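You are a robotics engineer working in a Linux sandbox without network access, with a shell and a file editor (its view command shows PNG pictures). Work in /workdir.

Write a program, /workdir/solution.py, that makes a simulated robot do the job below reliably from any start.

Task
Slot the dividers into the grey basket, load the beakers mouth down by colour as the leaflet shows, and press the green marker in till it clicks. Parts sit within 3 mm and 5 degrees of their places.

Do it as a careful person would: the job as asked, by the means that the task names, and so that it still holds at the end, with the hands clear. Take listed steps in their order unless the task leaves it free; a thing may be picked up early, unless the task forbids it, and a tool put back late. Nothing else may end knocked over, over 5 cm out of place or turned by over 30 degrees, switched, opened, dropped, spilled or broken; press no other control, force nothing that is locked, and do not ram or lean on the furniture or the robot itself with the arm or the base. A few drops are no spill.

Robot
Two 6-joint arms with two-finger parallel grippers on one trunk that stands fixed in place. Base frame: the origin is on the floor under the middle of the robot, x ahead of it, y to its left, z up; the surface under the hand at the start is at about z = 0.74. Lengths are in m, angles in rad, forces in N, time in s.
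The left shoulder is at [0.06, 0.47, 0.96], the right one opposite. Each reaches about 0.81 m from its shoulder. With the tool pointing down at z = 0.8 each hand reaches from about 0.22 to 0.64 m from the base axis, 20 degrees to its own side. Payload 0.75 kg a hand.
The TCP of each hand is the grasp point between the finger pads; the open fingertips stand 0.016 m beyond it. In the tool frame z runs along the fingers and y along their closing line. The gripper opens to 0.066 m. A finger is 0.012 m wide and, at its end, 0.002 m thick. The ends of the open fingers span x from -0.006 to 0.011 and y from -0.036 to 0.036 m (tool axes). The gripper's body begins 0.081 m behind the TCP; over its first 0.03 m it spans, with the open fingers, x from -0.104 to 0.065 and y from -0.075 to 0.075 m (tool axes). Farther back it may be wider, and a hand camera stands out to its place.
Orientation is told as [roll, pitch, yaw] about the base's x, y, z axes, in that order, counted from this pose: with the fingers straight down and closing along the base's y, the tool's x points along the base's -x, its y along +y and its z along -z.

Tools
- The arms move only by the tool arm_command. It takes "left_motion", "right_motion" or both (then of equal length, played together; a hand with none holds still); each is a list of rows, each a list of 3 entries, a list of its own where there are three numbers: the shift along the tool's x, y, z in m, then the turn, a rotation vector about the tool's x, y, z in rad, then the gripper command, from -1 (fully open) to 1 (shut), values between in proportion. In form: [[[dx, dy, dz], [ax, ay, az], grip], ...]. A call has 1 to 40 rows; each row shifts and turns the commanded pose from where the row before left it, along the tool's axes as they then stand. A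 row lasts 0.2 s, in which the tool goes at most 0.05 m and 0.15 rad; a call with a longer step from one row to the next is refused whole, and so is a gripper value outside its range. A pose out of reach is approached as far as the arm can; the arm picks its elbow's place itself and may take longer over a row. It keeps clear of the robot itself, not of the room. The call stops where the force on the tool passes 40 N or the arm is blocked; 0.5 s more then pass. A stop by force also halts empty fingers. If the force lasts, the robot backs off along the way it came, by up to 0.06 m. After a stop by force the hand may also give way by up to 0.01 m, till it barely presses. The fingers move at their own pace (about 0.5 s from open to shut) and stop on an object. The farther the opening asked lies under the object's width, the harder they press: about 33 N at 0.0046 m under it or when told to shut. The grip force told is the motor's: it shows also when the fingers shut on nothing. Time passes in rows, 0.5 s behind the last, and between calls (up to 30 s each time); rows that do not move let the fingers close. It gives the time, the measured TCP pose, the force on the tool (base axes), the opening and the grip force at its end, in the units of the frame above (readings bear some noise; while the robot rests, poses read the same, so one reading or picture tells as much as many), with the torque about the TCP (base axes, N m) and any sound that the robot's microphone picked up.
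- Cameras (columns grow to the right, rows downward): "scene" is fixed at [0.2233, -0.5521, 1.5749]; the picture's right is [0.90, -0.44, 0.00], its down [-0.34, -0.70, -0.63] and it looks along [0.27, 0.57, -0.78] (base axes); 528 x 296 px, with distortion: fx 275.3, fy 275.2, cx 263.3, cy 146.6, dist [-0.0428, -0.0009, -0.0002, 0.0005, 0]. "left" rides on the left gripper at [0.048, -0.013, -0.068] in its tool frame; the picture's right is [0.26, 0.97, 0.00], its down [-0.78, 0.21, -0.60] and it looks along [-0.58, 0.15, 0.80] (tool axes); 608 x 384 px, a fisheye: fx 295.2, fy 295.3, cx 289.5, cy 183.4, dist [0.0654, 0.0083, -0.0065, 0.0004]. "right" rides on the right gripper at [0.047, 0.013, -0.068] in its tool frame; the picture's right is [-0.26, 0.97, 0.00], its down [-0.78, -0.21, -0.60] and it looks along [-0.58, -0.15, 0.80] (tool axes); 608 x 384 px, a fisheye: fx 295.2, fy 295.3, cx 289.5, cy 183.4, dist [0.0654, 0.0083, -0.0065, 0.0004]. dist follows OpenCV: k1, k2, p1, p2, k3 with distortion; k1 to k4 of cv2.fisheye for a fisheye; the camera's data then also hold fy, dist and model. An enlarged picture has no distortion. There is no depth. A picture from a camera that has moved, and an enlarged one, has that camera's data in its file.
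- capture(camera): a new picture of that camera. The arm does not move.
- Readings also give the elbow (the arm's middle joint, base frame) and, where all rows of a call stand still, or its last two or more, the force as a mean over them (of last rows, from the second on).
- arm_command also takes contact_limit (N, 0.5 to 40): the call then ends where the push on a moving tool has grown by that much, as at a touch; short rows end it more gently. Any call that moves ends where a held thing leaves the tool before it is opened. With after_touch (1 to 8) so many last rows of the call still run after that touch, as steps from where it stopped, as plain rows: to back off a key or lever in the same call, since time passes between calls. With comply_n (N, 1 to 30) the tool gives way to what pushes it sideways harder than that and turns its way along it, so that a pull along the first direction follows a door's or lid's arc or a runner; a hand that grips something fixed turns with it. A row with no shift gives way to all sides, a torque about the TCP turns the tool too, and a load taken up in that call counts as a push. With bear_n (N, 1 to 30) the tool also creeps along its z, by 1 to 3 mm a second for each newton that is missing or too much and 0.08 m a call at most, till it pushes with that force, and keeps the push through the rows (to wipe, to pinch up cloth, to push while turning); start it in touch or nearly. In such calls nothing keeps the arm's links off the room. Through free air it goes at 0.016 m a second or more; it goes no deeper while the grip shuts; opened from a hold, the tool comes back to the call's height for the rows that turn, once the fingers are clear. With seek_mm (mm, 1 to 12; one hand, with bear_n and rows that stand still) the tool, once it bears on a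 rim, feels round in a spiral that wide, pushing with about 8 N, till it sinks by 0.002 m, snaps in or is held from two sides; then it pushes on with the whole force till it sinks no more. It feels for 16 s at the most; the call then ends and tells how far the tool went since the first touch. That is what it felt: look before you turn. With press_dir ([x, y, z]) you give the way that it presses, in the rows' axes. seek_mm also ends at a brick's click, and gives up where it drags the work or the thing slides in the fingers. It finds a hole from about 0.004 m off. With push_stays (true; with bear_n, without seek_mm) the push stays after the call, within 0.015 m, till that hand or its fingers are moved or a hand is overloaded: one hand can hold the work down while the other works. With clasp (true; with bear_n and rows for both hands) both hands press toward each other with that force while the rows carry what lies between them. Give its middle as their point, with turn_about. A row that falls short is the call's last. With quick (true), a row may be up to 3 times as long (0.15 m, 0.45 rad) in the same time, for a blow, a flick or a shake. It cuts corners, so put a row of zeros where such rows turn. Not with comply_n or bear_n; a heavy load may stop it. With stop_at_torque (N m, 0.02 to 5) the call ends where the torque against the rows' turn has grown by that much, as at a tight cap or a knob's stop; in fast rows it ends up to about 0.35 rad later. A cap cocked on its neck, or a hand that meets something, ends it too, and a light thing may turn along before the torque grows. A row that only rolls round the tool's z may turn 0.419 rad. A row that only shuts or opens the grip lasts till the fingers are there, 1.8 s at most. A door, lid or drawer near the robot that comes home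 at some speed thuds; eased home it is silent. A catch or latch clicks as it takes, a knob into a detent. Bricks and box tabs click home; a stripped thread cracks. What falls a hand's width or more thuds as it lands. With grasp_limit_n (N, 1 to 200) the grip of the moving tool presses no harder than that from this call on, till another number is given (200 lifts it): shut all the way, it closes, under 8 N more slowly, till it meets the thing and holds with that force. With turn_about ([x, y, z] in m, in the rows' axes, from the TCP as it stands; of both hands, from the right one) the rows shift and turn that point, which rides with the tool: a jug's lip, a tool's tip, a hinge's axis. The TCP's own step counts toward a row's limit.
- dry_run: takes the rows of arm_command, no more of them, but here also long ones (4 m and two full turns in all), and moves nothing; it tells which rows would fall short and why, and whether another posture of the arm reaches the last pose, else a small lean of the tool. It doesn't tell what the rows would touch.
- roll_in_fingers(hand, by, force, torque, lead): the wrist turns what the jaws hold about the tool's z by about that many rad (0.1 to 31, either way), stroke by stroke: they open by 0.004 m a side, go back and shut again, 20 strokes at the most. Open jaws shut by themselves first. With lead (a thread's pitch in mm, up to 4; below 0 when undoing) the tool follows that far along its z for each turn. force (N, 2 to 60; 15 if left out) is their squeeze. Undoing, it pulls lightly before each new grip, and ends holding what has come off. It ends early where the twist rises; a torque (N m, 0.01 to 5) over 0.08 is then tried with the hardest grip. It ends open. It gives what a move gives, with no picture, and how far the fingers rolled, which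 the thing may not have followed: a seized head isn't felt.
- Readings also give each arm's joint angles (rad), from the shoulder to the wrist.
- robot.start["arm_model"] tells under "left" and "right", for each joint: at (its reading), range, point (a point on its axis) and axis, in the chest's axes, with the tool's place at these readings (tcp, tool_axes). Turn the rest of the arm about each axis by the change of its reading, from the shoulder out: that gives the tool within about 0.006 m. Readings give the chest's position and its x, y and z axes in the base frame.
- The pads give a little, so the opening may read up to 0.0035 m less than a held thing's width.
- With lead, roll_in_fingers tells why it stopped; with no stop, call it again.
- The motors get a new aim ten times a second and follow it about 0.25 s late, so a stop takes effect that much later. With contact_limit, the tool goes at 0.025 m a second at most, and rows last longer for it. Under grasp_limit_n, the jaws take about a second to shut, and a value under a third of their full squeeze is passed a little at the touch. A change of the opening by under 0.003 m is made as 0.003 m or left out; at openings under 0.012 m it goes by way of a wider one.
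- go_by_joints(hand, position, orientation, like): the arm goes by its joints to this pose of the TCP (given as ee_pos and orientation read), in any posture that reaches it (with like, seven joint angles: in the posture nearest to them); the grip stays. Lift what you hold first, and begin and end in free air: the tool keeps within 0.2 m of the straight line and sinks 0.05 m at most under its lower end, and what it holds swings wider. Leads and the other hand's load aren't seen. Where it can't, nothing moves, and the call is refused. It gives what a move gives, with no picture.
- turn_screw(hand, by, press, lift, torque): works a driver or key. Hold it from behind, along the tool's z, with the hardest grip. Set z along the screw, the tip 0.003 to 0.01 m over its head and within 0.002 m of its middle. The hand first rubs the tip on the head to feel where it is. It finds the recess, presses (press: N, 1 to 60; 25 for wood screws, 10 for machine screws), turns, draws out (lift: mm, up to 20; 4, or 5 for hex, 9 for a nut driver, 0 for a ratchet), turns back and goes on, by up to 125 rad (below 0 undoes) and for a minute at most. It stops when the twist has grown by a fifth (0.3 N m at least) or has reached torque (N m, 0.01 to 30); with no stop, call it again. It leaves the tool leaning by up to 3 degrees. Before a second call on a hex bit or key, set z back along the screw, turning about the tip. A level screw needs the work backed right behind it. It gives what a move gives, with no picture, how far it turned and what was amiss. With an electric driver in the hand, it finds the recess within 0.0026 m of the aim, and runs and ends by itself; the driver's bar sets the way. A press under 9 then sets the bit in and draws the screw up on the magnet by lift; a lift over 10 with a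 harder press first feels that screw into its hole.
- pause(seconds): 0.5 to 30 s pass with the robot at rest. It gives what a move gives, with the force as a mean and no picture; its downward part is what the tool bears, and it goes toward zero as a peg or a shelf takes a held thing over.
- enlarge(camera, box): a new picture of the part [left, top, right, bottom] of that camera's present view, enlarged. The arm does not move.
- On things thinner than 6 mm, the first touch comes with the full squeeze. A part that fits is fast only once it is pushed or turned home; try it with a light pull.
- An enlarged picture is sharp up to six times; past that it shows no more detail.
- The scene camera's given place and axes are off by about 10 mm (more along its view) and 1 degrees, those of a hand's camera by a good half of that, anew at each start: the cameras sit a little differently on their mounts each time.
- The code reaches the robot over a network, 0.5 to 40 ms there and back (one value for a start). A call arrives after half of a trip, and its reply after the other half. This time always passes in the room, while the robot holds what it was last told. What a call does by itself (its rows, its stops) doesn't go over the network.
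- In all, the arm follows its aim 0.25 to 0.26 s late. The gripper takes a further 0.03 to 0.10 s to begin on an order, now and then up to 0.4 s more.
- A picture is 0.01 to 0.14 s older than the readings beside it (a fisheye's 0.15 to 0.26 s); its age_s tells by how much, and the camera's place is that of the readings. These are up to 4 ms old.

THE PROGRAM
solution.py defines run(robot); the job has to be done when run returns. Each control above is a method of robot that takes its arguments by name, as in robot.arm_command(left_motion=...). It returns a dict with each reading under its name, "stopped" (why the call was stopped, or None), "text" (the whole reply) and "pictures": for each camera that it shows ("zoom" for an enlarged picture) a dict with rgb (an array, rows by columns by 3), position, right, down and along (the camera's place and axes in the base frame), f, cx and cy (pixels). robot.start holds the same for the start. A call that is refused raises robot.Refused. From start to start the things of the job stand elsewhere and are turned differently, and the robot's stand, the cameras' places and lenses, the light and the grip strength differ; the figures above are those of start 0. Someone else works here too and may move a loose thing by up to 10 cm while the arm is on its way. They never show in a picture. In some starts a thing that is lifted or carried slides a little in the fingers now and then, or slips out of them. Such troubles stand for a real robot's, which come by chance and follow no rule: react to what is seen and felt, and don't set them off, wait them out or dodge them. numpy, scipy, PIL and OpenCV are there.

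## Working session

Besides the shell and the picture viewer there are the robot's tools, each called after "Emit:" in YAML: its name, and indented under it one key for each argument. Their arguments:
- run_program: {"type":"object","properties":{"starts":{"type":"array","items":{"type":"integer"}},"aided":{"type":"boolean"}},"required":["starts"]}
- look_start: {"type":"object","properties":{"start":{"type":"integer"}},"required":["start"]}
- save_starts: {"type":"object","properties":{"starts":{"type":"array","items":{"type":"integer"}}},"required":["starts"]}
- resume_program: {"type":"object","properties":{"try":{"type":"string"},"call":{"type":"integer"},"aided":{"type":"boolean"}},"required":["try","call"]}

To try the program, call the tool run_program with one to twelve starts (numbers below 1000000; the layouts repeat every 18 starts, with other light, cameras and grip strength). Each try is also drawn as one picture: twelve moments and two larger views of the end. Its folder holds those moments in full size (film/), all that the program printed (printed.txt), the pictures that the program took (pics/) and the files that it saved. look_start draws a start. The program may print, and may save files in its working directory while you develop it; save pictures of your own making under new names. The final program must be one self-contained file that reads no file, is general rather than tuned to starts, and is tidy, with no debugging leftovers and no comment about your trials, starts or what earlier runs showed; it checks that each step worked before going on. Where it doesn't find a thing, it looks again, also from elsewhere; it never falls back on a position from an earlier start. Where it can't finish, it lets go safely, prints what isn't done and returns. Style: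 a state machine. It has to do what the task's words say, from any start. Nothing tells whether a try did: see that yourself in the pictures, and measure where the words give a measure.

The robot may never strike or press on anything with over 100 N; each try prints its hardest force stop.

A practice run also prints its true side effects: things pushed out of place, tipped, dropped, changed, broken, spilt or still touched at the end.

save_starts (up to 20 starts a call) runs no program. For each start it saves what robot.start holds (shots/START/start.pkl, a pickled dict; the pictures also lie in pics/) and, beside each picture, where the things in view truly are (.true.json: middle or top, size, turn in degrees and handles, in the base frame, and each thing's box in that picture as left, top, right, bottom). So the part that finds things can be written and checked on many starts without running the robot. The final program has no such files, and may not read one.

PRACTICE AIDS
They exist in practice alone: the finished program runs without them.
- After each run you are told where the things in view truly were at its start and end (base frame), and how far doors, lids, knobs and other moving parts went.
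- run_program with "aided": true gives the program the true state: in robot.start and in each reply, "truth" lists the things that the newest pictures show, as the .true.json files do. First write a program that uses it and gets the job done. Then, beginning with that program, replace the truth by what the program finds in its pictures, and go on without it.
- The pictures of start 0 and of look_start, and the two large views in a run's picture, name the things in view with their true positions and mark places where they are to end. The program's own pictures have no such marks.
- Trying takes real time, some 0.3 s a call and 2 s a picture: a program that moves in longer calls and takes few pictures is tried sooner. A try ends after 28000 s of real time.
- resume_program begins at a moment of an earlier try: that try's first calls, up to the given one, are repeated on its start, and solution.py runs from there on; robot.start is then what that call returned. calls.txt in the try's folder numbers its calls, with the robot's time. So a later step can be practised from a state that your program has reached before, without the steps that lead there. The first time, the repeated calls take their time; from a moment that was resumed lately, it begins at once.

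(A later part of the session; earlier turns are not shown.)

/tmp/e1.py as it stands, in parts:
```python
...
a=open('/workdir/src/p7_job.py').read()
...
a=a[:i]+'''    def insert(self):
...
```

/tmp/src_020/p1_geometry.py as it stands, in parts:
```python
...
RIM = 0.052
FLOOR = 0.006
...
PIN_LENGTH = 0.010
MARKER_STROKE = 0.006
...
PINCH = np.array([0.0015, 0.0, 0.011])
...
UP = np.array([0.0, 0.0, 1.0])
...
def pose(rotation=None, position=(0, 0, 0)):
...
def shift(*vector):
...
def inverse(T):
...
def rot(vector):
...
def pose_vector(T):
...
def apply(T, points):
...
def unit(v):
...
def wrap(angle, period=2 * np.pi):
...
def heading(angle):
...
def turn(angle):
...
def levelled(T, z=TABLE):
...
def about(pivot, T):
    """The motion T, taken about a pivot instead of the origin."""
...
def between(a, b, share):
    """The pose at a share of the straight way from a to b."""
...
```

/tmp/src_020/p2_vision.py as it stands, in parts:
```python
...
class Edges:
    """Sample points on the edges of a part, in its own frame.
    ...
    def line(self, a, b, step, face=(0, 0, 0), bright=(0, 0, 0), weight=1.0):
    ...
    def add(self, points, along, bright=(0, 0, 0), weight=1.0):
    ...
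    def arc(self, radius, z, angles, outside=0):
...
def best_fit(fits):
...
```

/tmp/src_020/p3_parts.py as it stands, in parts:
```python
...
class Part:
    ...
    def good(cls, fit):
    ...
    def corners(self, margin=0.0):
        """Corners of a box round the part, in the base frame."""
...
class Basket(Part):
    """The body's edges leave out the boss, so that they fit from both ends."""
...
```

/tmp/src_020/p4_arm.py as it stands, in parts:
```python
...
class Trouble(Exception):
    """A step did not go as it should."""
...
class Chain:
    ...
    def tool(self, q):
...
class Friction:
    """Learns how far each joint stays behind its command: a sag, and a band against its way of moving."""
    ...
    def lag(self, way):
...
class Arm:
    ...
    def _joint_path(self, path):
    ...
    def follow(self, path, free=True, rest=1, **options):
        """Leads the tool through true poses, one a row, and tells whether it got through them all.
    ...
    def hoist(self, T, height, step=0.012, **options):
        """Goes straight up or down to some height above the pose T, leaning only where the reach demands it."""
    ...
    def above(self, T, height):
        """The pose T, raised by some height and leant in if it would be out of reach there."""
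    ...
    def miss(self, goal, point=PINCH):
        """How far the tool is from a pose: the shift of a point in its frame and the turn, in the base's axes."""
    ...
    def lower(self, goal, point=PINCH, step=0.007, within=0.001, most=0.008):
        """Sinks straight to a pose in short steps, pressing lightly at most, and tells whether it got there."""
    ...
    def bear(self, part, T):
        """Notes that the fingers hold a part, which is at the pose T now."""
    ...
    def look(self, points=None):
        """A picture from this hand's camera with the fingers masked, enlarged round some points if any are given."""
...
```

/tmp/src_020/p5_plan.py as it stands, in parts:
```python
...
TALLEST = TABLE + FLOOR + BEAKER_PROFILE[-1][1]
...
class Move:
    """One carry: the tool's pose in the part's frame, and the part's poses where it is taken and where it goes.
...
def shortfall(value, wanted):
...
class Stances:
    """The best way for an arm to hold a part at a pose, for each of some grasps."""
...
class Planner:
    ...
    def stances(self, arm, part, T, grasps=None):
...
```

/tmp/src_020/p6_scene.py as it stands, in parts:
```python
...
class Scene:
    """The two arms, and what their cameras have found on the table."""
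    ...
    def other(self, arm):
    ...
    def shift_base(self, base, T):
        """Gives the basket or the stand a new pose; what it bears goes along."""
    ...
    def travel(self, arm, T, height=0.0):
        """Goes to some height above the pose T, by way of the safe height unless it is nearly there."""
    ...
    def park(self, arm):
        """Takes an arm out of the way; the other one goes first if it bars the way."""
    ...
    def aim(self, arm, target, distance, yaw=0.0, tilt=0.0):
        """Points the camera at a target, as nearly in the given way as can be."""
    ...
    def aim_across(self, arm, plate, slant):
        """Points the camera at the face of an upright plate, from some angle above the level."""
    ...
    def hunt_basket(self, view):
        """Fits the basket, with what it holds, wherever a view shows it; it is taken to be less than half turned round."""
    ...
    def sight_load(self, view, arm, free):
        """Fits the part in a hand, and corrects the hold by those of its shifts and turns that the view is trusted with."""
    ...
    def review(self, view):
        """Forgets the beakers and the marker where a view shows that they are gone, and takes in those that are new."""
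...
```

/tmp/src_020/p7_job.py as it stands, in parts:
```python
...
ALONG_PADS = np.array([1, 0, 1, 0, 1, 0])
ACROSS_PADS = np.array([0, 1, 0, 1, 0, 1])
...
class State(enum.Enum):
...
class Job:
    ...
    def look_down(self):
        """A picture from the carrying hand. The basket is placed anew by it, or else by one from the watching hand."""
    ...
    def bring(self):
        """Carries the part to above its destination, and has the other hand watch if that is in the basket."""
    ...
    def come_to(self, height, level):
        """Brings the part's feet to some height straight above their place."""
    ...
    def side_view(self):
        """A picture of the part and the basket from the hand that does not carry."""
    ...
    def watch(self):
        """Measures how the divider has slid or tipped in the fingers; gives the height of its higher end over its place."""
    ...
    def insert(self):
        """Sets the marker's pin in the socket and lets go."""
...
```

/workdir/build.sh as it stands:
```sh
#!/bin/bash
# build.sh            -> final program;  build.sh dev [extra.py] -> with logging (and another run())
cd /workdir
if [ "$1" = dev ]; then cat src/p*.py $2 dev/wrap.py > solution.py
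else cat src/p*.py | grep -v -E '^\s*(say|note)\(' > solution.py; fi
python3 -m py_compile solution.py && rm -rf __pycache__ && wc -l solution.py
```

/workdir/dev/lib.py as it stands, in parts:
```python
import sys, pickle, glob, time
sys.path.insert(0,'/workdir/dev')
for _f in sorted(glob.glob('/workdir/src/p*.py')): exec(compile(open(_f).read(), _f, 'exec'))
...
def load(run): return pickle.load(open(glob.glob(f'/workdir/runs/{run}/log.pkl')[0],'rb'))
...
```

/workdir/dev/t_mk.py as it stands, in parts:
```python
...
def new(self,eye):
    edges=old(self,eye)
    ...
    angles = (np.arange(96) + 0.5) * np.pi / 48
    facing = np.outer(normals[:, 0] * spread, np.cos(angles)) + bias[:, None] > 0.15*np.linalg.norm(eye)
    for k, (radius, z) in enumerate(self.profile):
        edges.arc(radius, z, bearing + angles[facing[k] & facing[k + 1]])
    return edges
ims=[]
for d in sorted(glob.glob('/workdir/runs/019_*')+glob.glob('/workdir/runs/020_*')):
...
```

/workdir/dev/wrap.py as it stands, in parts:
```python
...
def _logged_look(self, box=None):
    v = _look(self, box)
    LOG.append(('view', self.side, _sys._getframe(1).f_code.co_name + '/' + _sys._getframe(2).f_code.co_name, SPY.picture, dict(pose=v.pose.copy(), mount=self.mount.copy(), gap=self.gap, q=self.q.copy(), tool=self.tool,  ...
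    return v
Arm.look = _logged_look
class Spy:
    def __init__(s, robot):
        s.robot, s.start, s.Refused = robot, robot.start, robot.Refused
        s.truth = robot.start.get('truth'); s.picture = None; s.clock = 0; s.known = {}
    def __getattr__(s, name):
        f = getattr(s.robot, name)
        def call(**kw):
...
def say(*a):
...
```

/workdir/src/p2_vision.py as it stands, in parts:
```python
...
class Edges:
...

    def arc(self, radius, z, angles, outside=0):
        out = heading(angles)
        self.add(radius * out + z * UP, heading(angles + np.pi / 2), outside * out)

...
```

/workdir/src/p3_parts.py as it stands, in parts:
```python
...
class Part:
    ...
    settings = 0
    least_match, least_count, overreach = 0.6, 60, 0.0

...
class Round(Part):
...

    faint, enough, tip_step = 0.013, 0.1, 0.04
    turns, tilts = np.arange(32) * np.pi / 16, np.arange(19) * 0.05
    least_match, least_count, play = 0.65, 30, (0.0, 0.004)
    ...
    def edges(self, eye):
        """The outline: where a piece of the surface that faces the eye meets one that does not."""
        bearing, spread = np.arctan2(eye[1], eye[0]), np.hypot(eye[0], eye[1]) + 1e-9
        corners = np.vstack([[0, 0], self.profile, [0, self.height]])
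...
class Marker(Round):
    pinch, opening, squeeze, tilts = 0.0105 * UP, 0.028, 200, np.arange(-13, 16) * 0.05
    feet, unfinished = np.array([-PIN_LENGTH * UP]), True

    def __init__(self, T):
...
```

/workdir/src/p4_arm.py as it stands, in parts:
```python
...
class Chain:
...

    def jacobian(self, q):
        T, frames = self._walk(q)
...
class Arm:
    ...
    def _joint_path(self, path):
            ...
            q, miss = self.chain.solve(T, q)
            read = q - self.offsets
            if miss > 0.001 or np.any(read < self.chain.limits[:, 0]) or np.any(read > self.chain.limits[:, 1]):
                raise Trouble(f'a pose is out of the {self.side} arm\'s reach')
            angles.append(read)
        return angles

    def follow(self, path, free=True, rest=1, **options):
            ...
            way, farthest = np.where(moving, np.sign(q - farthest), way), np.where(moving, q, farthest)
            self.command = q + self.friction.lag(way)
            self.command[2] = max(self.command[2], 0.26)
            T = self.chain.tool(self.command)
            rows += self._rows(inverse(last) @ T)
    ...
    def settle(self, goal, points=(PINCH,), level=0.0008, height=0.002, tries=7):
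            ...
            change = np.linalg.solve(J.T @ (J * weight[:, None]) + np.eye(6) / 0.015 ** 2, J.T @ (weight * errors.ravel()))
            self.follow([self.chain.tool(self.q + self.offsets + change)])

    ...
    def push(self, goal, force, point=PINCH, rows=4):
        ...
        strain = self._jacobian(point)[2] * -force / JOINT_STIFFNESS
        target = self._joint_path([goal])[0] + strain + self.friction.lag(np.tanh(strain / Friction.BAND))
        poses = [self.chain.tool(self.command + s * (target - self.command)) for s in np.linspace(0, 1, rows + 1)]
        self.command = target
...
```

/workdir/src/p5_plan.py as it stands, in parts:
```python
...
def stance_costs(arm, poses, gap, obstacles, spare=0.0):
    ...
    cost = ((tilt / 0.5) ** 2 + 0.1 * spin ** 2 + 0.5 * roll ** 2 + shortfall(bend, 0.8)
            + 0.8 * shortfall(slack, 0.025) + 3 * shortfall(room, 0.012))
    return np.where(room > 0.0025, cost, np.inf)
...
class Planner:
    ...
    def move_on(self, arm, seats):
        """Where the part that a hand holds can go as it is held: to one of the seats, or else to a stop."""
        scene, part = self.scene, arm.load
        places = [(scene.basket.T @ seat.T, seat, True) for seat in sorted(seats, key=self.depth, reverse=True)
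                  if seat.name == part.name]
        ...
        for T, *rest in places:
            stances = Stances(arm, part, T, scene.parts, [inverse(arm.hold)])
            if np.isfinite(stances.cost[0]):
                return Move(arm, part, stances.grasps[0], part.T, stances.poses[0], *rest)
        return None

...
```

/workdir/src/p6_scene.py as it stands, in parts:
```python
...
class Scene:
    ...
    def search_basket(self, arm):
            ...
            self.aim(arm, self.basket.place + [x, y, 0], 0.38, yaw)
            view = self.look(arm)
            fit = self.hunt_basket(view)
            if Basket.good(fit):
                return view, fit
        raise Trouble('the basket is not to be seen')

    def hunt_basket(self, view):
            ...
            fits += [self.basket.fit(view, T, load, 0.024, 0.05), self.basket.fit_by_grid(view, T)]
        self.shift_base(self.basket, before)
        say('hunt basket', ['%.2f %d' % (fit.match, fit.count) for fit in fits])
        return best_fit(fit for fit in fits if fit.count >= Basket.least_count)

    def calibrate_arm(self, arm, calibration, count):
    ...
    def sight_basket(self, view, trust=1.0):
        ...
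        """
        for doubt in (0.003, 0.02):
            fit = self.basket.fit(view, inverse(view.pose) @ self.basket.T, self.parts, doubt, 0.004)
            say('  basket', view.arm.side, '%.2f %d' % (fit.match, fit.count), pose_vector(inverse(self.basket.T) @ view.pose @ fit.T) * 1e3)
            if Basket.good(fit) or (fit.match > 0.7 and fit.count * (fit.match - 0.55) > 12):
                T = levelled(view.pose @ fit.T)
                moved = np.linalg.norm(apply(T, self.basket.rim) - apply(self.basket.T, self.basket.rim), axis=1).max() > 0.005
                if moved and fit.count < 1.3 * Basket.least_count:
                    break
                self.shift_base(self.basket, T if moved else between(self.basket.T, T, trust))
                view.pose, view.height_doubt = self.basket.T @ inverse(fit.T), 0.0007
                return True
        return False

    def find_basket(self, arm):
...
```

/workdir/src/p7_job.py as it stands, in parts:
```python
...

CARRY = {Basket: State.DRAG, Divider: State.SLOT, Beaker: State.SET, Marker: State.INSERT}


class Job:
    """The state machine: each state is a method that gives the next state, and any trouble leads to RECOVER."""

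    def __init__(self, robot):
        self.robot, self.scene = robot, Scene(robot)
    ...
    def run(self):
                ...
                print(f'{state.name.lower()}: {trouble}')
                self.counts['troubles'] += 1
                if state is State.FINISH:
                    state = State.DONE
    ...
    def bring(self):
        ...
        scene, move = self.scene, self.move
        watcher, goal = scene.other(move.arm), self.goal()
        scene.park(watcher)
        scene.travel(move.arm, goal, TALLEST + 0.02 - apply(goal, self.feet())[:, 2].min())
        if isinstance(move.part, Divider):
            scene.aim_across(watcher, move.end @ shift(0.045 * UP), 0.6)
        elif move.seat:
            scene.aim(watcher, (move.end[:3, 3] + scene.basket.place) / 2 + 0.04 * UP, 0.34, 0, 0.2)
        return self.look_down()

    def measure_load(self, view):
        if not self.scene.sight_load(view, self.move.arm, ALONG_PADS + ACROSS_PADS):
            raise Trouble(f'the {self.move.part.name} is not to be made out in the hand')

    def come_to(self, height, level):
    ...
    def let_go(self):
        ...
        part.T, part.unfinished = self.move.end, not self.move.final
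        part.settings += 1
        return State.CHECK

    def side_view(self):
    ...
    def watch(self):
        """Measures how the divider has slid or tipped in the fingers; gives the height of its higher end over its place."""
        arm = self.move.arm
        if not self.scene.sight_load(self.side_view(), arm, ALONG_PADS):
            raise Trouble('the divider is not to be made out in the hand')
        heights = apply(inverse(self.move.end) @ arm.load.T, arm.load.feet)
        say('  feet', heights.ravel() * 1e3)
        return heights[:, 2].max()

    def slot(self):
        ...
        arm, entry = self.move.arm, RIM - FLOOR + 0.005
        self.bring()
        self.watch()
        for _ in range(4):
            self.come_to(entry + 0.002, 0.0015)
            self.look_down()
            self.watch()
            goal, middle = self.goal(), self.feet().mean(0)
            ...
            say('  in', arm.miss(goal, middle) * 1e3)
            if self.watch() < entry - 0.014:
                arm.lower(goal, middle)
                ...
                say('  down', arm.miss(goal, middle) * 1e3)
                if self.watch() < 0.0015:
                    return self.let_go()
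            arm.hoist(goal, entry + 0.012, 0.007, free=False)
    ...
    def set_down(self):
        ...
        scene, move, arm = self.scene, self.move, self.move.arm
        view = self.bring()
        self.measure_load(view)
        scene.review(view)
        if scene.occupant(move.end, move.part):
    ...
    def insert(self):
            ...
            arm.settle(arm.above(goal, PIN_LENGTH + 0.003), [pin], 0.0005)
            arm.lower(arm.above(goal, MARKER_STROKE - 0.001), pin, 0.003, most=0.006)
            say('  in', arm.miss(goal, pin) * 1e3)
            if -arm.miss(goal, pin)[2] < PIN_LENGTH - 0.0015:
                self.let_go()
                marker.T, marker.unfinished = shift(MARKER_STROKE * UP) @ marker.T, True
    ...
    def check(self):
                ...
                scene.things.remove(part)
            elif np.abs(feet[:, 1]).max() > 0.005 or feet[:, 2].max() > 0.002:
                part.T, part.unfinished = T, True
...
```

```bash
cd /workdir && cat > /tmp/e.py <<'E'
import sys; sys.path.insert(0,'/workdir/dev'); from ed import sub
# marker creases
sub('p3','''        """The outline: where a piece of the surface that faces the eye meets one that does not."""
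''','''        """The outline, where a piece of the surface that faces the eye meets one that does not; from near, also creases."""
''')
sub('p3','''        facing = np.outer(normals[:, 0] * spread, np.cos(angles)) + bias[:, None] > 0
        edges = Edges()
        for k, (radius, z) in enumerate(self.profile):
            edges.arc(radius, z, bearing + angles[facing[k] != facing[k + 1]], -1)
''','''        facing = (np.outer(normals[:, 0] * spread, np.cos(angles)) + bias[:, None]) / np.linalg.norm(eye)
        edges = Edges()
        for k, (radius, z) in enumerate(self.profile):
            edges.arc(radius, z, bearing + angles[facing[k] * facing[k + 1] < 0], -1)
            if np.linalg.norm(eye) < self.creases_within:
                edges.arc(radius, z, bearing + angles[facing[k:k + 2].min(0) > 0.15], 0, 0.3)
''')
sub('p3','''    faint, enough, tip_step = 0.013, 0.1, 0.04
''','''    faint, enough, tip_step, creases_within = 0.013, 0.1, 0.04, 0.0
''')
sub('p3','''    feet, unfinished = np.array([-PIN_LENGTH * UP]), True
''','''    feet, unfinished, creases_within, least_match = np.array([-PIN_LENGTH * UP]), True, 0.15, 0.6
''')
sub('p2','''    def arc(self, radius, z, angles, outside=0):
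        out = heading(angles)
        self.add(radius * out + z * UP, heading(angles + np.pi / 2), outside * out)''','''    def arc(self, radius, z, angles, outside=0, weight=1.0):
        out = heading(angles)
        self.add(radius * out + z * UP, heading(angles + np.pi / 2), outside * out, weight)''')
sub('p3','least_match, least_count, overreach = 0.6, 60, 0.0','least_match, least_count, overreach = 0.6, 60, 0.003')
# joint limits
sub('p4','''            read = q - self.offsets
            if miss > 0.001 or np.any(read < self.chain.limits[:, 0]) or np.any(read > self.chain.limits[:, 1]):
                raise Trouble(f'a pose is out of the {self.side} arm\\'s reach')
            angles.append(read)
''','''            angles.append(self.chain.within_limits(q - self.offsets))
            if miss > 0.003 or np.abs(angles[-1] + self.offsets - q).max() > 0.03:
                raise Trouble(f'a pose is out of the {self.side} arm\\'s reach')
''')
sub('p4','''            self.command = q + self.friction.lag(way)
            self.command[2] = max(self.command[2], 0.26)
''','''            self.command = self.chain.within_limits(q + self.friction.lag(way))
''')
sub('p4','''        target = self._joint_path([goal])[0] + strain + self.friction.lag(np.tanh(strain / Friction.BAND))
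''','''        lag = self.friction.lag(np.tanh(strain / Friction.BAND))
        target = self.chain.within_limits(self._joint_path([goal])[0] + strain + lag)
''')
sub('p4','''            self.follow([self.chain.tool(self.q + self.offsets + change)])''','''            self.follow([self.chain.tool(self.chain.within_limits(self.q + change) + self.offsets)])''')
sub('p4','''    def jacobian(self, q):''','''    def within_limits(self, q):
        """The joint angles q, kept off their ends and with the elbow short of straight."""
        return np.clip(q, np.maximum(self.limits[:, 0] + 0.004, [-9, -9, 0.26, -9, -9, -9]), self.limits[:, 1] - 0.004)

    def jacobian(self, q):''')
# planner
sub('p5','''            + 0.8 * shortfall(slack, 0.025) + 3 * shortfall(room, 0.012))''','''            + 0.8 * shortfall(slack, 0.025) + 1.5 * shortfall(slack, 0.008) + 3 * shortfall(room, 0.012))''')
sub('p5','''        """Where the part that a hand holds can go as it is held: to one of the seats, or else to a stop."""
        scene, part = self.scene, arm.load
''','''        """Where the part that a hand holds can go: to one of the seats, or else to a stop. A divider may be tipped for it."""
        scene, part = self.scene, arm.load
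        tips = np.arange(-8, 9) * 0.06 if isinstance(part, Divider) else np.zeros(1)
        grasps = [inverse(arm.hold) @ about(PINCH, pose(rot([0, tip, 0]))) for tip in tips]
''')
sub('p5','''            stances = Stances(arm, part, T, scene.parts, [inverse(arm.hold)])
            if np.isfinite(stances.cost[0]):
                return Move(arm, part, stances.grasps[0], part.T, stances.poses[0], *rest)
''','''            stances = Stances(arm, part, T, scene.parts, grasps)
            k = np.argmin(stances.cost + 0.5 * (tips != 0) + np.abs(tips))
            if np.isfinite(stances.cost[k]):
                return Move(arm, part, stances.grasps[k], part.T, stances.poses[k], *rest)
''')
# basket sighting
sub('p6','''        for doubt in (0.003, 0.02):
            fit = self.basket.fit(view, inverse(view.pose) @ self.basket.T, self.parts, doubt, 0.004)
            say('  basket', view.arm.side, '%.2f %d' % (fit.match, fit.count), pose_vector(inverse(self.basket.T) @ view.pose @ fit.T) * 1e3)
            if Basket.good(fit) or (fit.match > 0.7 and fit.count * (fit.match - 0.55) > 12):
                T = levelled(view.pose @ fit.T)
                moved = np.linalg.norm(apply(T, self.basket.rim) - apply(self.basket.T, self.basket.rim), axis=1).max() > 0.005
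                if moved and fit.count < 1.3 * Basket.least_count:
                    break
                self.shift_base(self.basket, T if moved else between(self.basket.T, T, trust))
                view.pose, view.height_doubt = self.basket.T @ inverse(fit.T), 0.0007
                return True
        return False
''','''        start = inverse(view.pose) @ self.basket.T
        fit = self.basket.fit(view, start, self.parts, 0.003, 0.004)
        say('  basket', view.arm.side, '%.2f %d' % (fit.match, fit.count), pose_vector(inverse(start) @ fit.T) * 1e3)
        if fit.count and fit.match < 0.72:
            closer = self.look(view.arm, self.basket.corners())
            fit = best_fit(self.basket.fit(closer, start, self.parts, doubt, 0.004) for doubt in (0.003, 0.02))
            say('  basket', view.arm.side, '%.2f %d' % (fit.match, fit.count), pose_vector(inverse(start) @ fit.T) * 1e3, 'closer')
        T = levelled(view.pose @ fit.T)
        moved = np.linalg.norm(apply(T, self.basket.rim) - apply(self.basket.T, self.basket.rim), axis=1).max() > 0.005
        if fit.count * (fit.match - (0.6 if moved else 0.5)) < 12:
            return False
        self.shift_base(self.basket, T if moved else between(self.basket.T, T, trust))
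        view.pose, view.height_doubt = self.basket.T @ inverse(fit.T), 0.0007
        return True
''')
sub('p6','''            view = self.look(arm)
            fit = self.hunt_basket(view)
            if Basket.good(fit):
                return view, fit
''','''            view = self.look(arm)
            fit = self.hunt_basket(view)
            if Basket.good(fit):
                return view, fit
''')
sub('p6','''        self.shift_base(self.basket, before)
        say('hunt basket', ['%.2f %d' % (fit.match, fit.count) for fit in fits])
        return best_fit(fit for fit in fits if fit.count >= Basket.least_count)
''','''        fit = best_fit(fit for fit in fits if fit.count >= Basket.least_count)
        if 0.45 < fit.match < 0.75:
            self.shift_base(self.basket, view.pose @ fit.T)
            closer = self.look(view.arm, self.basket.corners(0.01))
            fit = best_fit([fit, self.basket.fit(closer, fit.T, list(filter(self.in_basket, self.things)), 0.008)])
        self.shift_base(self.basket, before)
        say('hunt basket', '%.2f %d' % (fit.match, fit.count), ['%.2f %d' % (fit.match, fit.count) for fit in fits])
        return fit
''')
# job
sub('p7','''        watcher, goal = scene.other(move.arm), self.goal()
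        scene.park(watcher)
        scene.travel(move.arm, goal, TALLEST + 0.02 - apply(goal, self.feet())[:, 2].min())
        if isinstance(move.part, Divider):
            scene.aim_across(watcher, move.end @ shift(0.045 * UP), 0.6)
        elif move.seat:
            scene.aim(watcher, (move.end[:3, 3] + scene.basket.place) / 2 + 0.04 * UP, 0.34, 0, 0.2)
        return self.look_down()

    def measure_load(self, view):
        if not self.scene.sight_load(view, self.move.arm, ALONG_PADS + ACROSS_PADS):
            raise Trouble(f'the {self.move.part.name} is not to be made out in the hand')
''','''        watcher, goal = scene.other(move.arm), move.end @ move.grasp
        aside = (0, 1, -1)[self.counts['troubles in a row'] % 3]
        scene.park(watcher)
        scene.travel(move.arm, goal, TALLEST + 0.02 - apply(goal, self.feet())[:, 2].min())
        if isinstance(move.part, Divider):
            scene.aim_across(watcher, move.end @ shift(0.045 * UP) @ turn(0.3 * aside), 0.6)
        elif move.seat:
            scene.aim(watcher, (move.end[:3, 3] + scene.basket.place) / 2 + 0.04 * UP, 0.34, 0.7 * aside, 0.2)
        return self.look_down()

    def measure_load(self, view):
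        """Measures how the part sits in the fingers, by a view from their own hand or else from the watching one."""
        scene, arm = self.scene, self.move.arm
        if not scene.sight_load(view, arm, ALONG_PADS + ACROSS_PADS) and self.move.seat:
            self.watch()
''')
sub('p7','''        """Measures how the divider has slid or tipped in the fingers; gives the height of its higher end over its place."""
        arm = self.move.arm
        if not self.scene.sight_load(self.side_view(), arm, ALONG_PADS):
            raise Trouble('the divider is not to be made out in the hand')
        heights = apply(inverse(self.move.end) @ arm.load.T, arm.load.feet)
        say('  feet', heights.ravel() * 1e3)
        return heights[:, 2].max()
''','''        """Measures from the side how the part has slid or tipped in the fingers; gives its feet's heights over their places."""
        arm = self.move.arm
        if not self.scene.sight_load(self.side_view(), arm, ALONG_PADS):
            raise Trouble(f'the {arm.load.name} is not to be made out in the hand')
        feet = apply(inverse(self.move.end) @ arm.load.T, arm.load.feet)
        say('  feet', feet.ravel() * 1e3)
        return feet[:, 2]

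    def tip_back(self):
        """Tips the divider in the fingers till it is held as planned, by bearing its lower end on the basket's rim."""
        move, arm, divider = self.move, self.move.arm, self.move.part
        planned = move.end @ move.grasp
        low, high = sorted(apply(planned, self.feet()), key=lambda foot: foot[2])
        drop, pinch = (high - low)[2] / 2, apply(inverse(arm.hold), PINCH)
        if drop < 0.005:
            return
        way = 0.025 * unit((low - high) * [1, 1, 0]) + (RIM - FLOOR) * UP
        goal = arm.above(shift(way + apply(move.end, pinch) - apply(planned, PINCH)) @ planned, 0)
        arm.hoist(arm.tool, max(0.0, goal[2, 3] + drop + 0.012 - arm.tool[2, 3]), 0.007, free=False)
        arm.line(arm.above(goal, arm.tool[2, 3] - goal[2, 3]))
        arm.hoist(goal, drop + 0.006, 0.01)
        arm.lower(goal, step=0.004)
        arm.bear(divider, shift(apply(arm.tool, PINCH) - apply(move.end, pinch)) @ move.end)
        arm.hoist(goal, 0.018, 0.007, free=False)
        say('  tipped back', drop * 1e3)
        self.watch()
''')
sub('p7','''        self.bring()
        self.watch()
        for _ in range(4):
            self.come_to(entry + 0.002, 0.0015)
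''','''        self.bring()
        self.watch()
        for _ in range(4):
            self.tip_back()
            self.come_to(entry + 0.002, 0.0015)
''')
sub('p7','''            if self.watch() < entry - 0.014:''','''            if self.watch().max() < entry - 0.013:''')
sub('p7','''                if self.watch() < 0.0015:
''','''                if is_down(self.watch()):
''')
sub('p7','''            elif np.abs(feet[:, 1]).max() > 0.005 or feet[:, 2].max() > 0.002:''','''            elif np.abs(feet[:, 1]).max() > 0.005 or not is_down(feet[:, 2]):''')
sub('p7','''CARRY = {Basket: State.DRAG, Divider: State.SLOT, Beaker: State.SET, Marker: State.INSERT}
''','''CARRY = {Basket: State.DRAG, Divider: State.SLOT, Beaker: State.SET, Marker: State.INSERT}


def is_down(heights):
    """Whether a divider whose ends are seen at these heights stands on the basket's floor."""
    return heights.mean() < 0.003 and heights.max() < 0.005
''')
sub('p7','''        view = self.bring()
        self.measure_load(view)
        scene.review(view)''','''        view = self.bring()
        self.measure_load(view)
        scene.review(view)''')
sub('p7','''            arm.lower(arm.above(goal, MARKER_STROKE - 0.001), pin, 0.003, most=0.006)
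            say('  in', arm.miss(goal, pin) * 1e3)
            if -arm.miss(goal, pin)[2] < PIN_LENGTH - 0.0015:
''','''            arm.lower(arm.above(goal, MARKER_STROKE - 0.002), pin, 0.003, most=0.005)
            self.measure_load(scene.look(arm, marker.corners(0.012)))
            say('  in', arm.miss(goal, pin) * 1e3, (apply(inverse(self.move.end) @ marker.T, marker.feet[0]) - marker.feet[0]) * 1e3)
            if (marker.place - self.move.end[:3, 3])[2] < MARKER_STROKE + 0.0013:
''')
sub('p7','''                self.counts['troubles'] += 1
''','''                self.counts.update(['troubles', 'troubles in a row'])
''')
sub('p7','''        part.settings += 1
''','''        part.settings += 1
        self.counts['troubles in a row'] = 0
''')
E
python3 /tmp/e.py && python3 - <<'E'
import re
p='/workdir/dev/wrap.py'; s=open(p).read()
s=s.replace("clock=self.reply['clock']), SPY.truth))","clock=self.reply['clock'], parts=[(p.name, p.T.copy()) for p in SCENE[0].parts], others=[(a.side, a.tool, a.gap) for a in SCENE[0].arms]), SPY.truth))")
s=s.replace("Arm.look = _logged_look\n","Arm.look = _logged_look\nSCENE = []\n_init = Scene.__init__\ndef _scene_init(self, robot):\n    _init(self, robot); SCENE[:] = [self]\nScene.__init__ = _scene_init\n")
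open(p,'w').write(s)
E
./build.sh dev; cat dev/t_plan.py; cd dev; timeout 550 python3 t_plan.py 2>&1 | cut -c1-260 | tail -22
```

```text
2641 solution.py
from lib import *
from lay import truth_of
class A:
    holds=False
    def __init__(s,st,side): s.side=side; s.chain=Chain(st['arm_model'][side],np.array(st['chest position']))
class Sc(Scene):
    def __init__(s): s.stand=None; s.things=[]
    def is_held(s,p): return False
lines = np.array([flat_pose(x, 0, yaw) for x in np.arange(0.1, 0.4, 0.004) for yaw in np.arange(-20, 21) * 0.01])
for s in (map(int,sys.argv[1:]) if len(sys.argv)>1 else range(18)):
    st=pickle.load(open(f'/workdir/shots/{s}/start.pkl','rb')); sc=Sc(); sc.arms=sc.left,sc.right=A(st,'left'),A(st,'right'); t0=time.time()
    for t in truth_of(s):
        n=t['name']
        if 'basket' in n: sc.basket=p=Basket(true_basket(t))
        elif n.endswith('divider'): p=Divider(n.split()[1],flat_pose(*t['centre'][:2],np.radians(t['yaw']),TABLE+0.006))
        elif n.endswith('beaker'): p=Beaker(n.split()[0],flat_pose(*t['centre'][:2],0))
        elif n=='green marker': p=Marker(flat_pose(*t['centre'][:2],0,TABLE+0.014))
        else: continue
        if p is not getattr(sc,'basket',None): sc.things.append(p)
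    v=View(st['pictures']['scene']); L=brink_lengths(v,lines); sc.front=lines[L.argmax()]; sc.trodden=[p.place for p in sc.things if isinstance(p,Round)]
    ins=np.min([sc.inset(p.corners()).min() for p in sc.parts if not isinstance(p,Beaker)])
    sc.basket_home=sc.basket.T.copy(); pl=Planner(sc); todo=list(SEATS); done=set(); out=['F%.0f/%.0f/%.2f/%.0f'%(sc.front[0,3]*1e3,np.degrees(yaw_of(sc.front)),L.max(),ins*1e3)]; phase=None
    while todo and len(out)<40:
        name=todo[0].name; kind='divider' in name
        if kind!=phase:
            phase=kind; seats=[x for x in todo if ('divider' in x.name)==kind]; a=pl.strains(sc.basket.T[None],seats)[0]; m=pl.basket_move(seats,1.0)
            if m:
                D=m.end@inverse(sc.basket.T)
                for p in [p for p in sc.parts if sc.in_basket(p)]: p.T=D@p.T
                sc.basket.T=m.end; out.append('[%.1f>%.1f %s %.0fmm %.0fd]'%(a,pl.strains(m.end[None],seats)[0],m.arm.side[0],1e3*np.linalg.norm(m.end[:3,3]-sc.basket_home[:3,3]),np.degrees(wrap(yaw_of(m.end)-yaw_of(sc.basket_home)))))
            else: out.append('[%.1f]'%a)
        parts=[p for p in sc.parts if p.name==name and p not in done]
        if not parts: out.append('unseen'); todo=[x for x in todo if x.name!=name]; continue
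        m=pl.next_move(parts,[x for x in todo if x.name==name])
        if not m: out.append('FAIL-'+name[:3]); todo=[x for x in todo if x.name!=name]; continue
        out.append('%s%s%d%s'%('' if m.final else '^' if m.seat else '~',m.arm.side[0].upper(),round(np.degrees(np.arcsin(m.grasp[0,2]))),'' if lean_of(m.start)<0.01 else '(lean%.0f)'%np.degrees(lean_of(m.start))))
        m.part.T=m.end; m.part.handled=True
        if m.final: todo.remove(m.seat); done.add(m.part)
    print(s,' '.join(out),'%.0fs'%(time.time()-t0))
0 F244/0/0.56/64 [1.1>0.5 l 22mm 0d] L3 L0 L9 L0 [0.8] ~R0 ^R6 L29 L11 L6 ~R0 R20 ^R11 L11 L0 R6 R17 ~R3 L0 L0 12s
1 F288/-1/0.75/48 [1.1>0.6 r 22mm 0d] L11 L0 L11 L0 [3.1>0.9 l 42mm 24d] R0 R6 R29 R9 R17 R32 ~R0 R23 R34 L32 L-14 9s
2 F252/1/0.62/70 [0.3] L3 L0 L6 L-3 [0.9] ~R0 ^R14 L26 L6 L0 ~R0 L14 R29 R23 R23 R14 R9 L-17 10s
3 F236/-1/0.62/45 [3.2>0.5 r 42mm 18d] L11 L0 L6 L0 [3.1>0.7 r 70mm 36d] R0 R11 R26 ^R6 R20 L9 R6 ~R0 R17 R29 L17 L-14 10s
4 F232/-2/0.75/65 [0.4] L3 L0 L9 L0 [0.8] L23 R37 R20 ~R0 L29 L0 R37 ~R0 ~R14 L26 L0 L0 L0 11s
5 F252/-1/0.55/42 [3.0>0.6 l 42mm 0d] L11 L0 L14 L0 [1.0] L34 R20 R6 ~R0 ^R17 L17 L6 R17 ~R0 ~R0 L23 L3 R32 L0 12s
6 F248/-1/0.52/36 [0.2] L6 L-3 L3 L0 [0.7] ~R3 L23 L14 R26 ~R0 ~R0 ~R20 L9 L0 L0 ~R0 ~R14 L23 L0 L0 L0 14s
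7 F232/1/0.63/81 [3.3>0.8 l 42mm 24d] L14 L0 L17 L0 [1.1>0.8 l 42mm 18d] ~R0 R23 L26 L14 ~R0 R11 R26 L0 ~R0 R3 R17 L0 L0 11s
8 F212/-1/0.50/68 [0.5] L11 L0 L9 L0 [0.5] ^R0 R26 R11 L9 ^R0 R17 R3 L6 R0 R11 R29 L0 10s
9 F304/0/0.75/74 [3.3>0.8 l 42mm 24d] L17 L0 L17(lean12) L0 [1.1>0.7 r 42mm 12d] R23 R11 R3 ~R0 L26 R26 R17 ~R0 ^R32 ~R49 L26 L0 R34 L0 10s
10 F280/1/0.60/27 [3.2>0.8 l 42mm -12d] L17 L3 L17 L3 [1.2>0.8 l 42mm -24d] ^R6 L26 R26 L17 ^R6 R14 R32 L11 ^R6 R26 L11 R6 L0 10s
11 F252/-1/0.60/58 [3.2>1.6 r 42mm 6d] L32 L9 L29 L9 [0.9] ~R0 R32 R17 L17 ~R0 R20 R6 L6 R11 R0 R26 L0 9s
12 F196/1/0.37/89 [0.0] L0 L0 L3 L0 [0.4] R14 ^R0 L23 L3 ^R0 R6 R17 L3 R0 R9 R26 L0 10s
13 F252/0/0.73/32 [0.0] L-3 L-3 L-3 L0 [0.4] ~R6 ~R14 L14 L9 L3 ~R0 L32 L20 L0 ~R26 ~R0 L20 L9 L0 L0 13s
14 F244/-1/0.75/40 [3.4>1.6 l 42mm -18d] L34 L9 L29 L9 [0.9] ~R0 R29 L17 R17 ~R0 R17 R6 L6 R9 R0 R26 L0 10s
15 F300/0/0.51/62 [3.1>0.4 l 42mm -6d] L9 L0 L11(lean9) L0 [3.1>0.8 l 70mm -6d] ^R14 ~R0 L20 ~R0 L20 L3 ^R14 ~R0 L20 L3 R26 ~R0 L20 R29 R14 L-20 14s
16 F188/0/0.65/137 [1.0>0.6 r 22mm 0d] L11 L0 L14 L0 [0.7] ~R0 R23 L23 L6 ~R0 R11 R26 L0 R0 R14 ~R0 L0 L0 11s
17 F236/1/0.47/31 [0.0] L0 L0 L0 L0 [0.8] L23 R26 R17 R20 R11 R3 R9 R0 R0 L-20 9s
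```

```bash
cd /workdir && python3 - <<'E'
import sys; sys.path.insert(0,'/workdir/dev'); from ed import sub
sub('p6','''        if fit.count * (fit.match - (0.6 if moved else 0.5)) < 12:
''','''        if fit.count * (fit.match - 0.5) < 12 or (moved and not Basket.good(fit)):
''')
E
./build.sh dev; python3 -c "import ast;ast.parse(open('solution.py').read())"
```

```text
2641 solution.py
```

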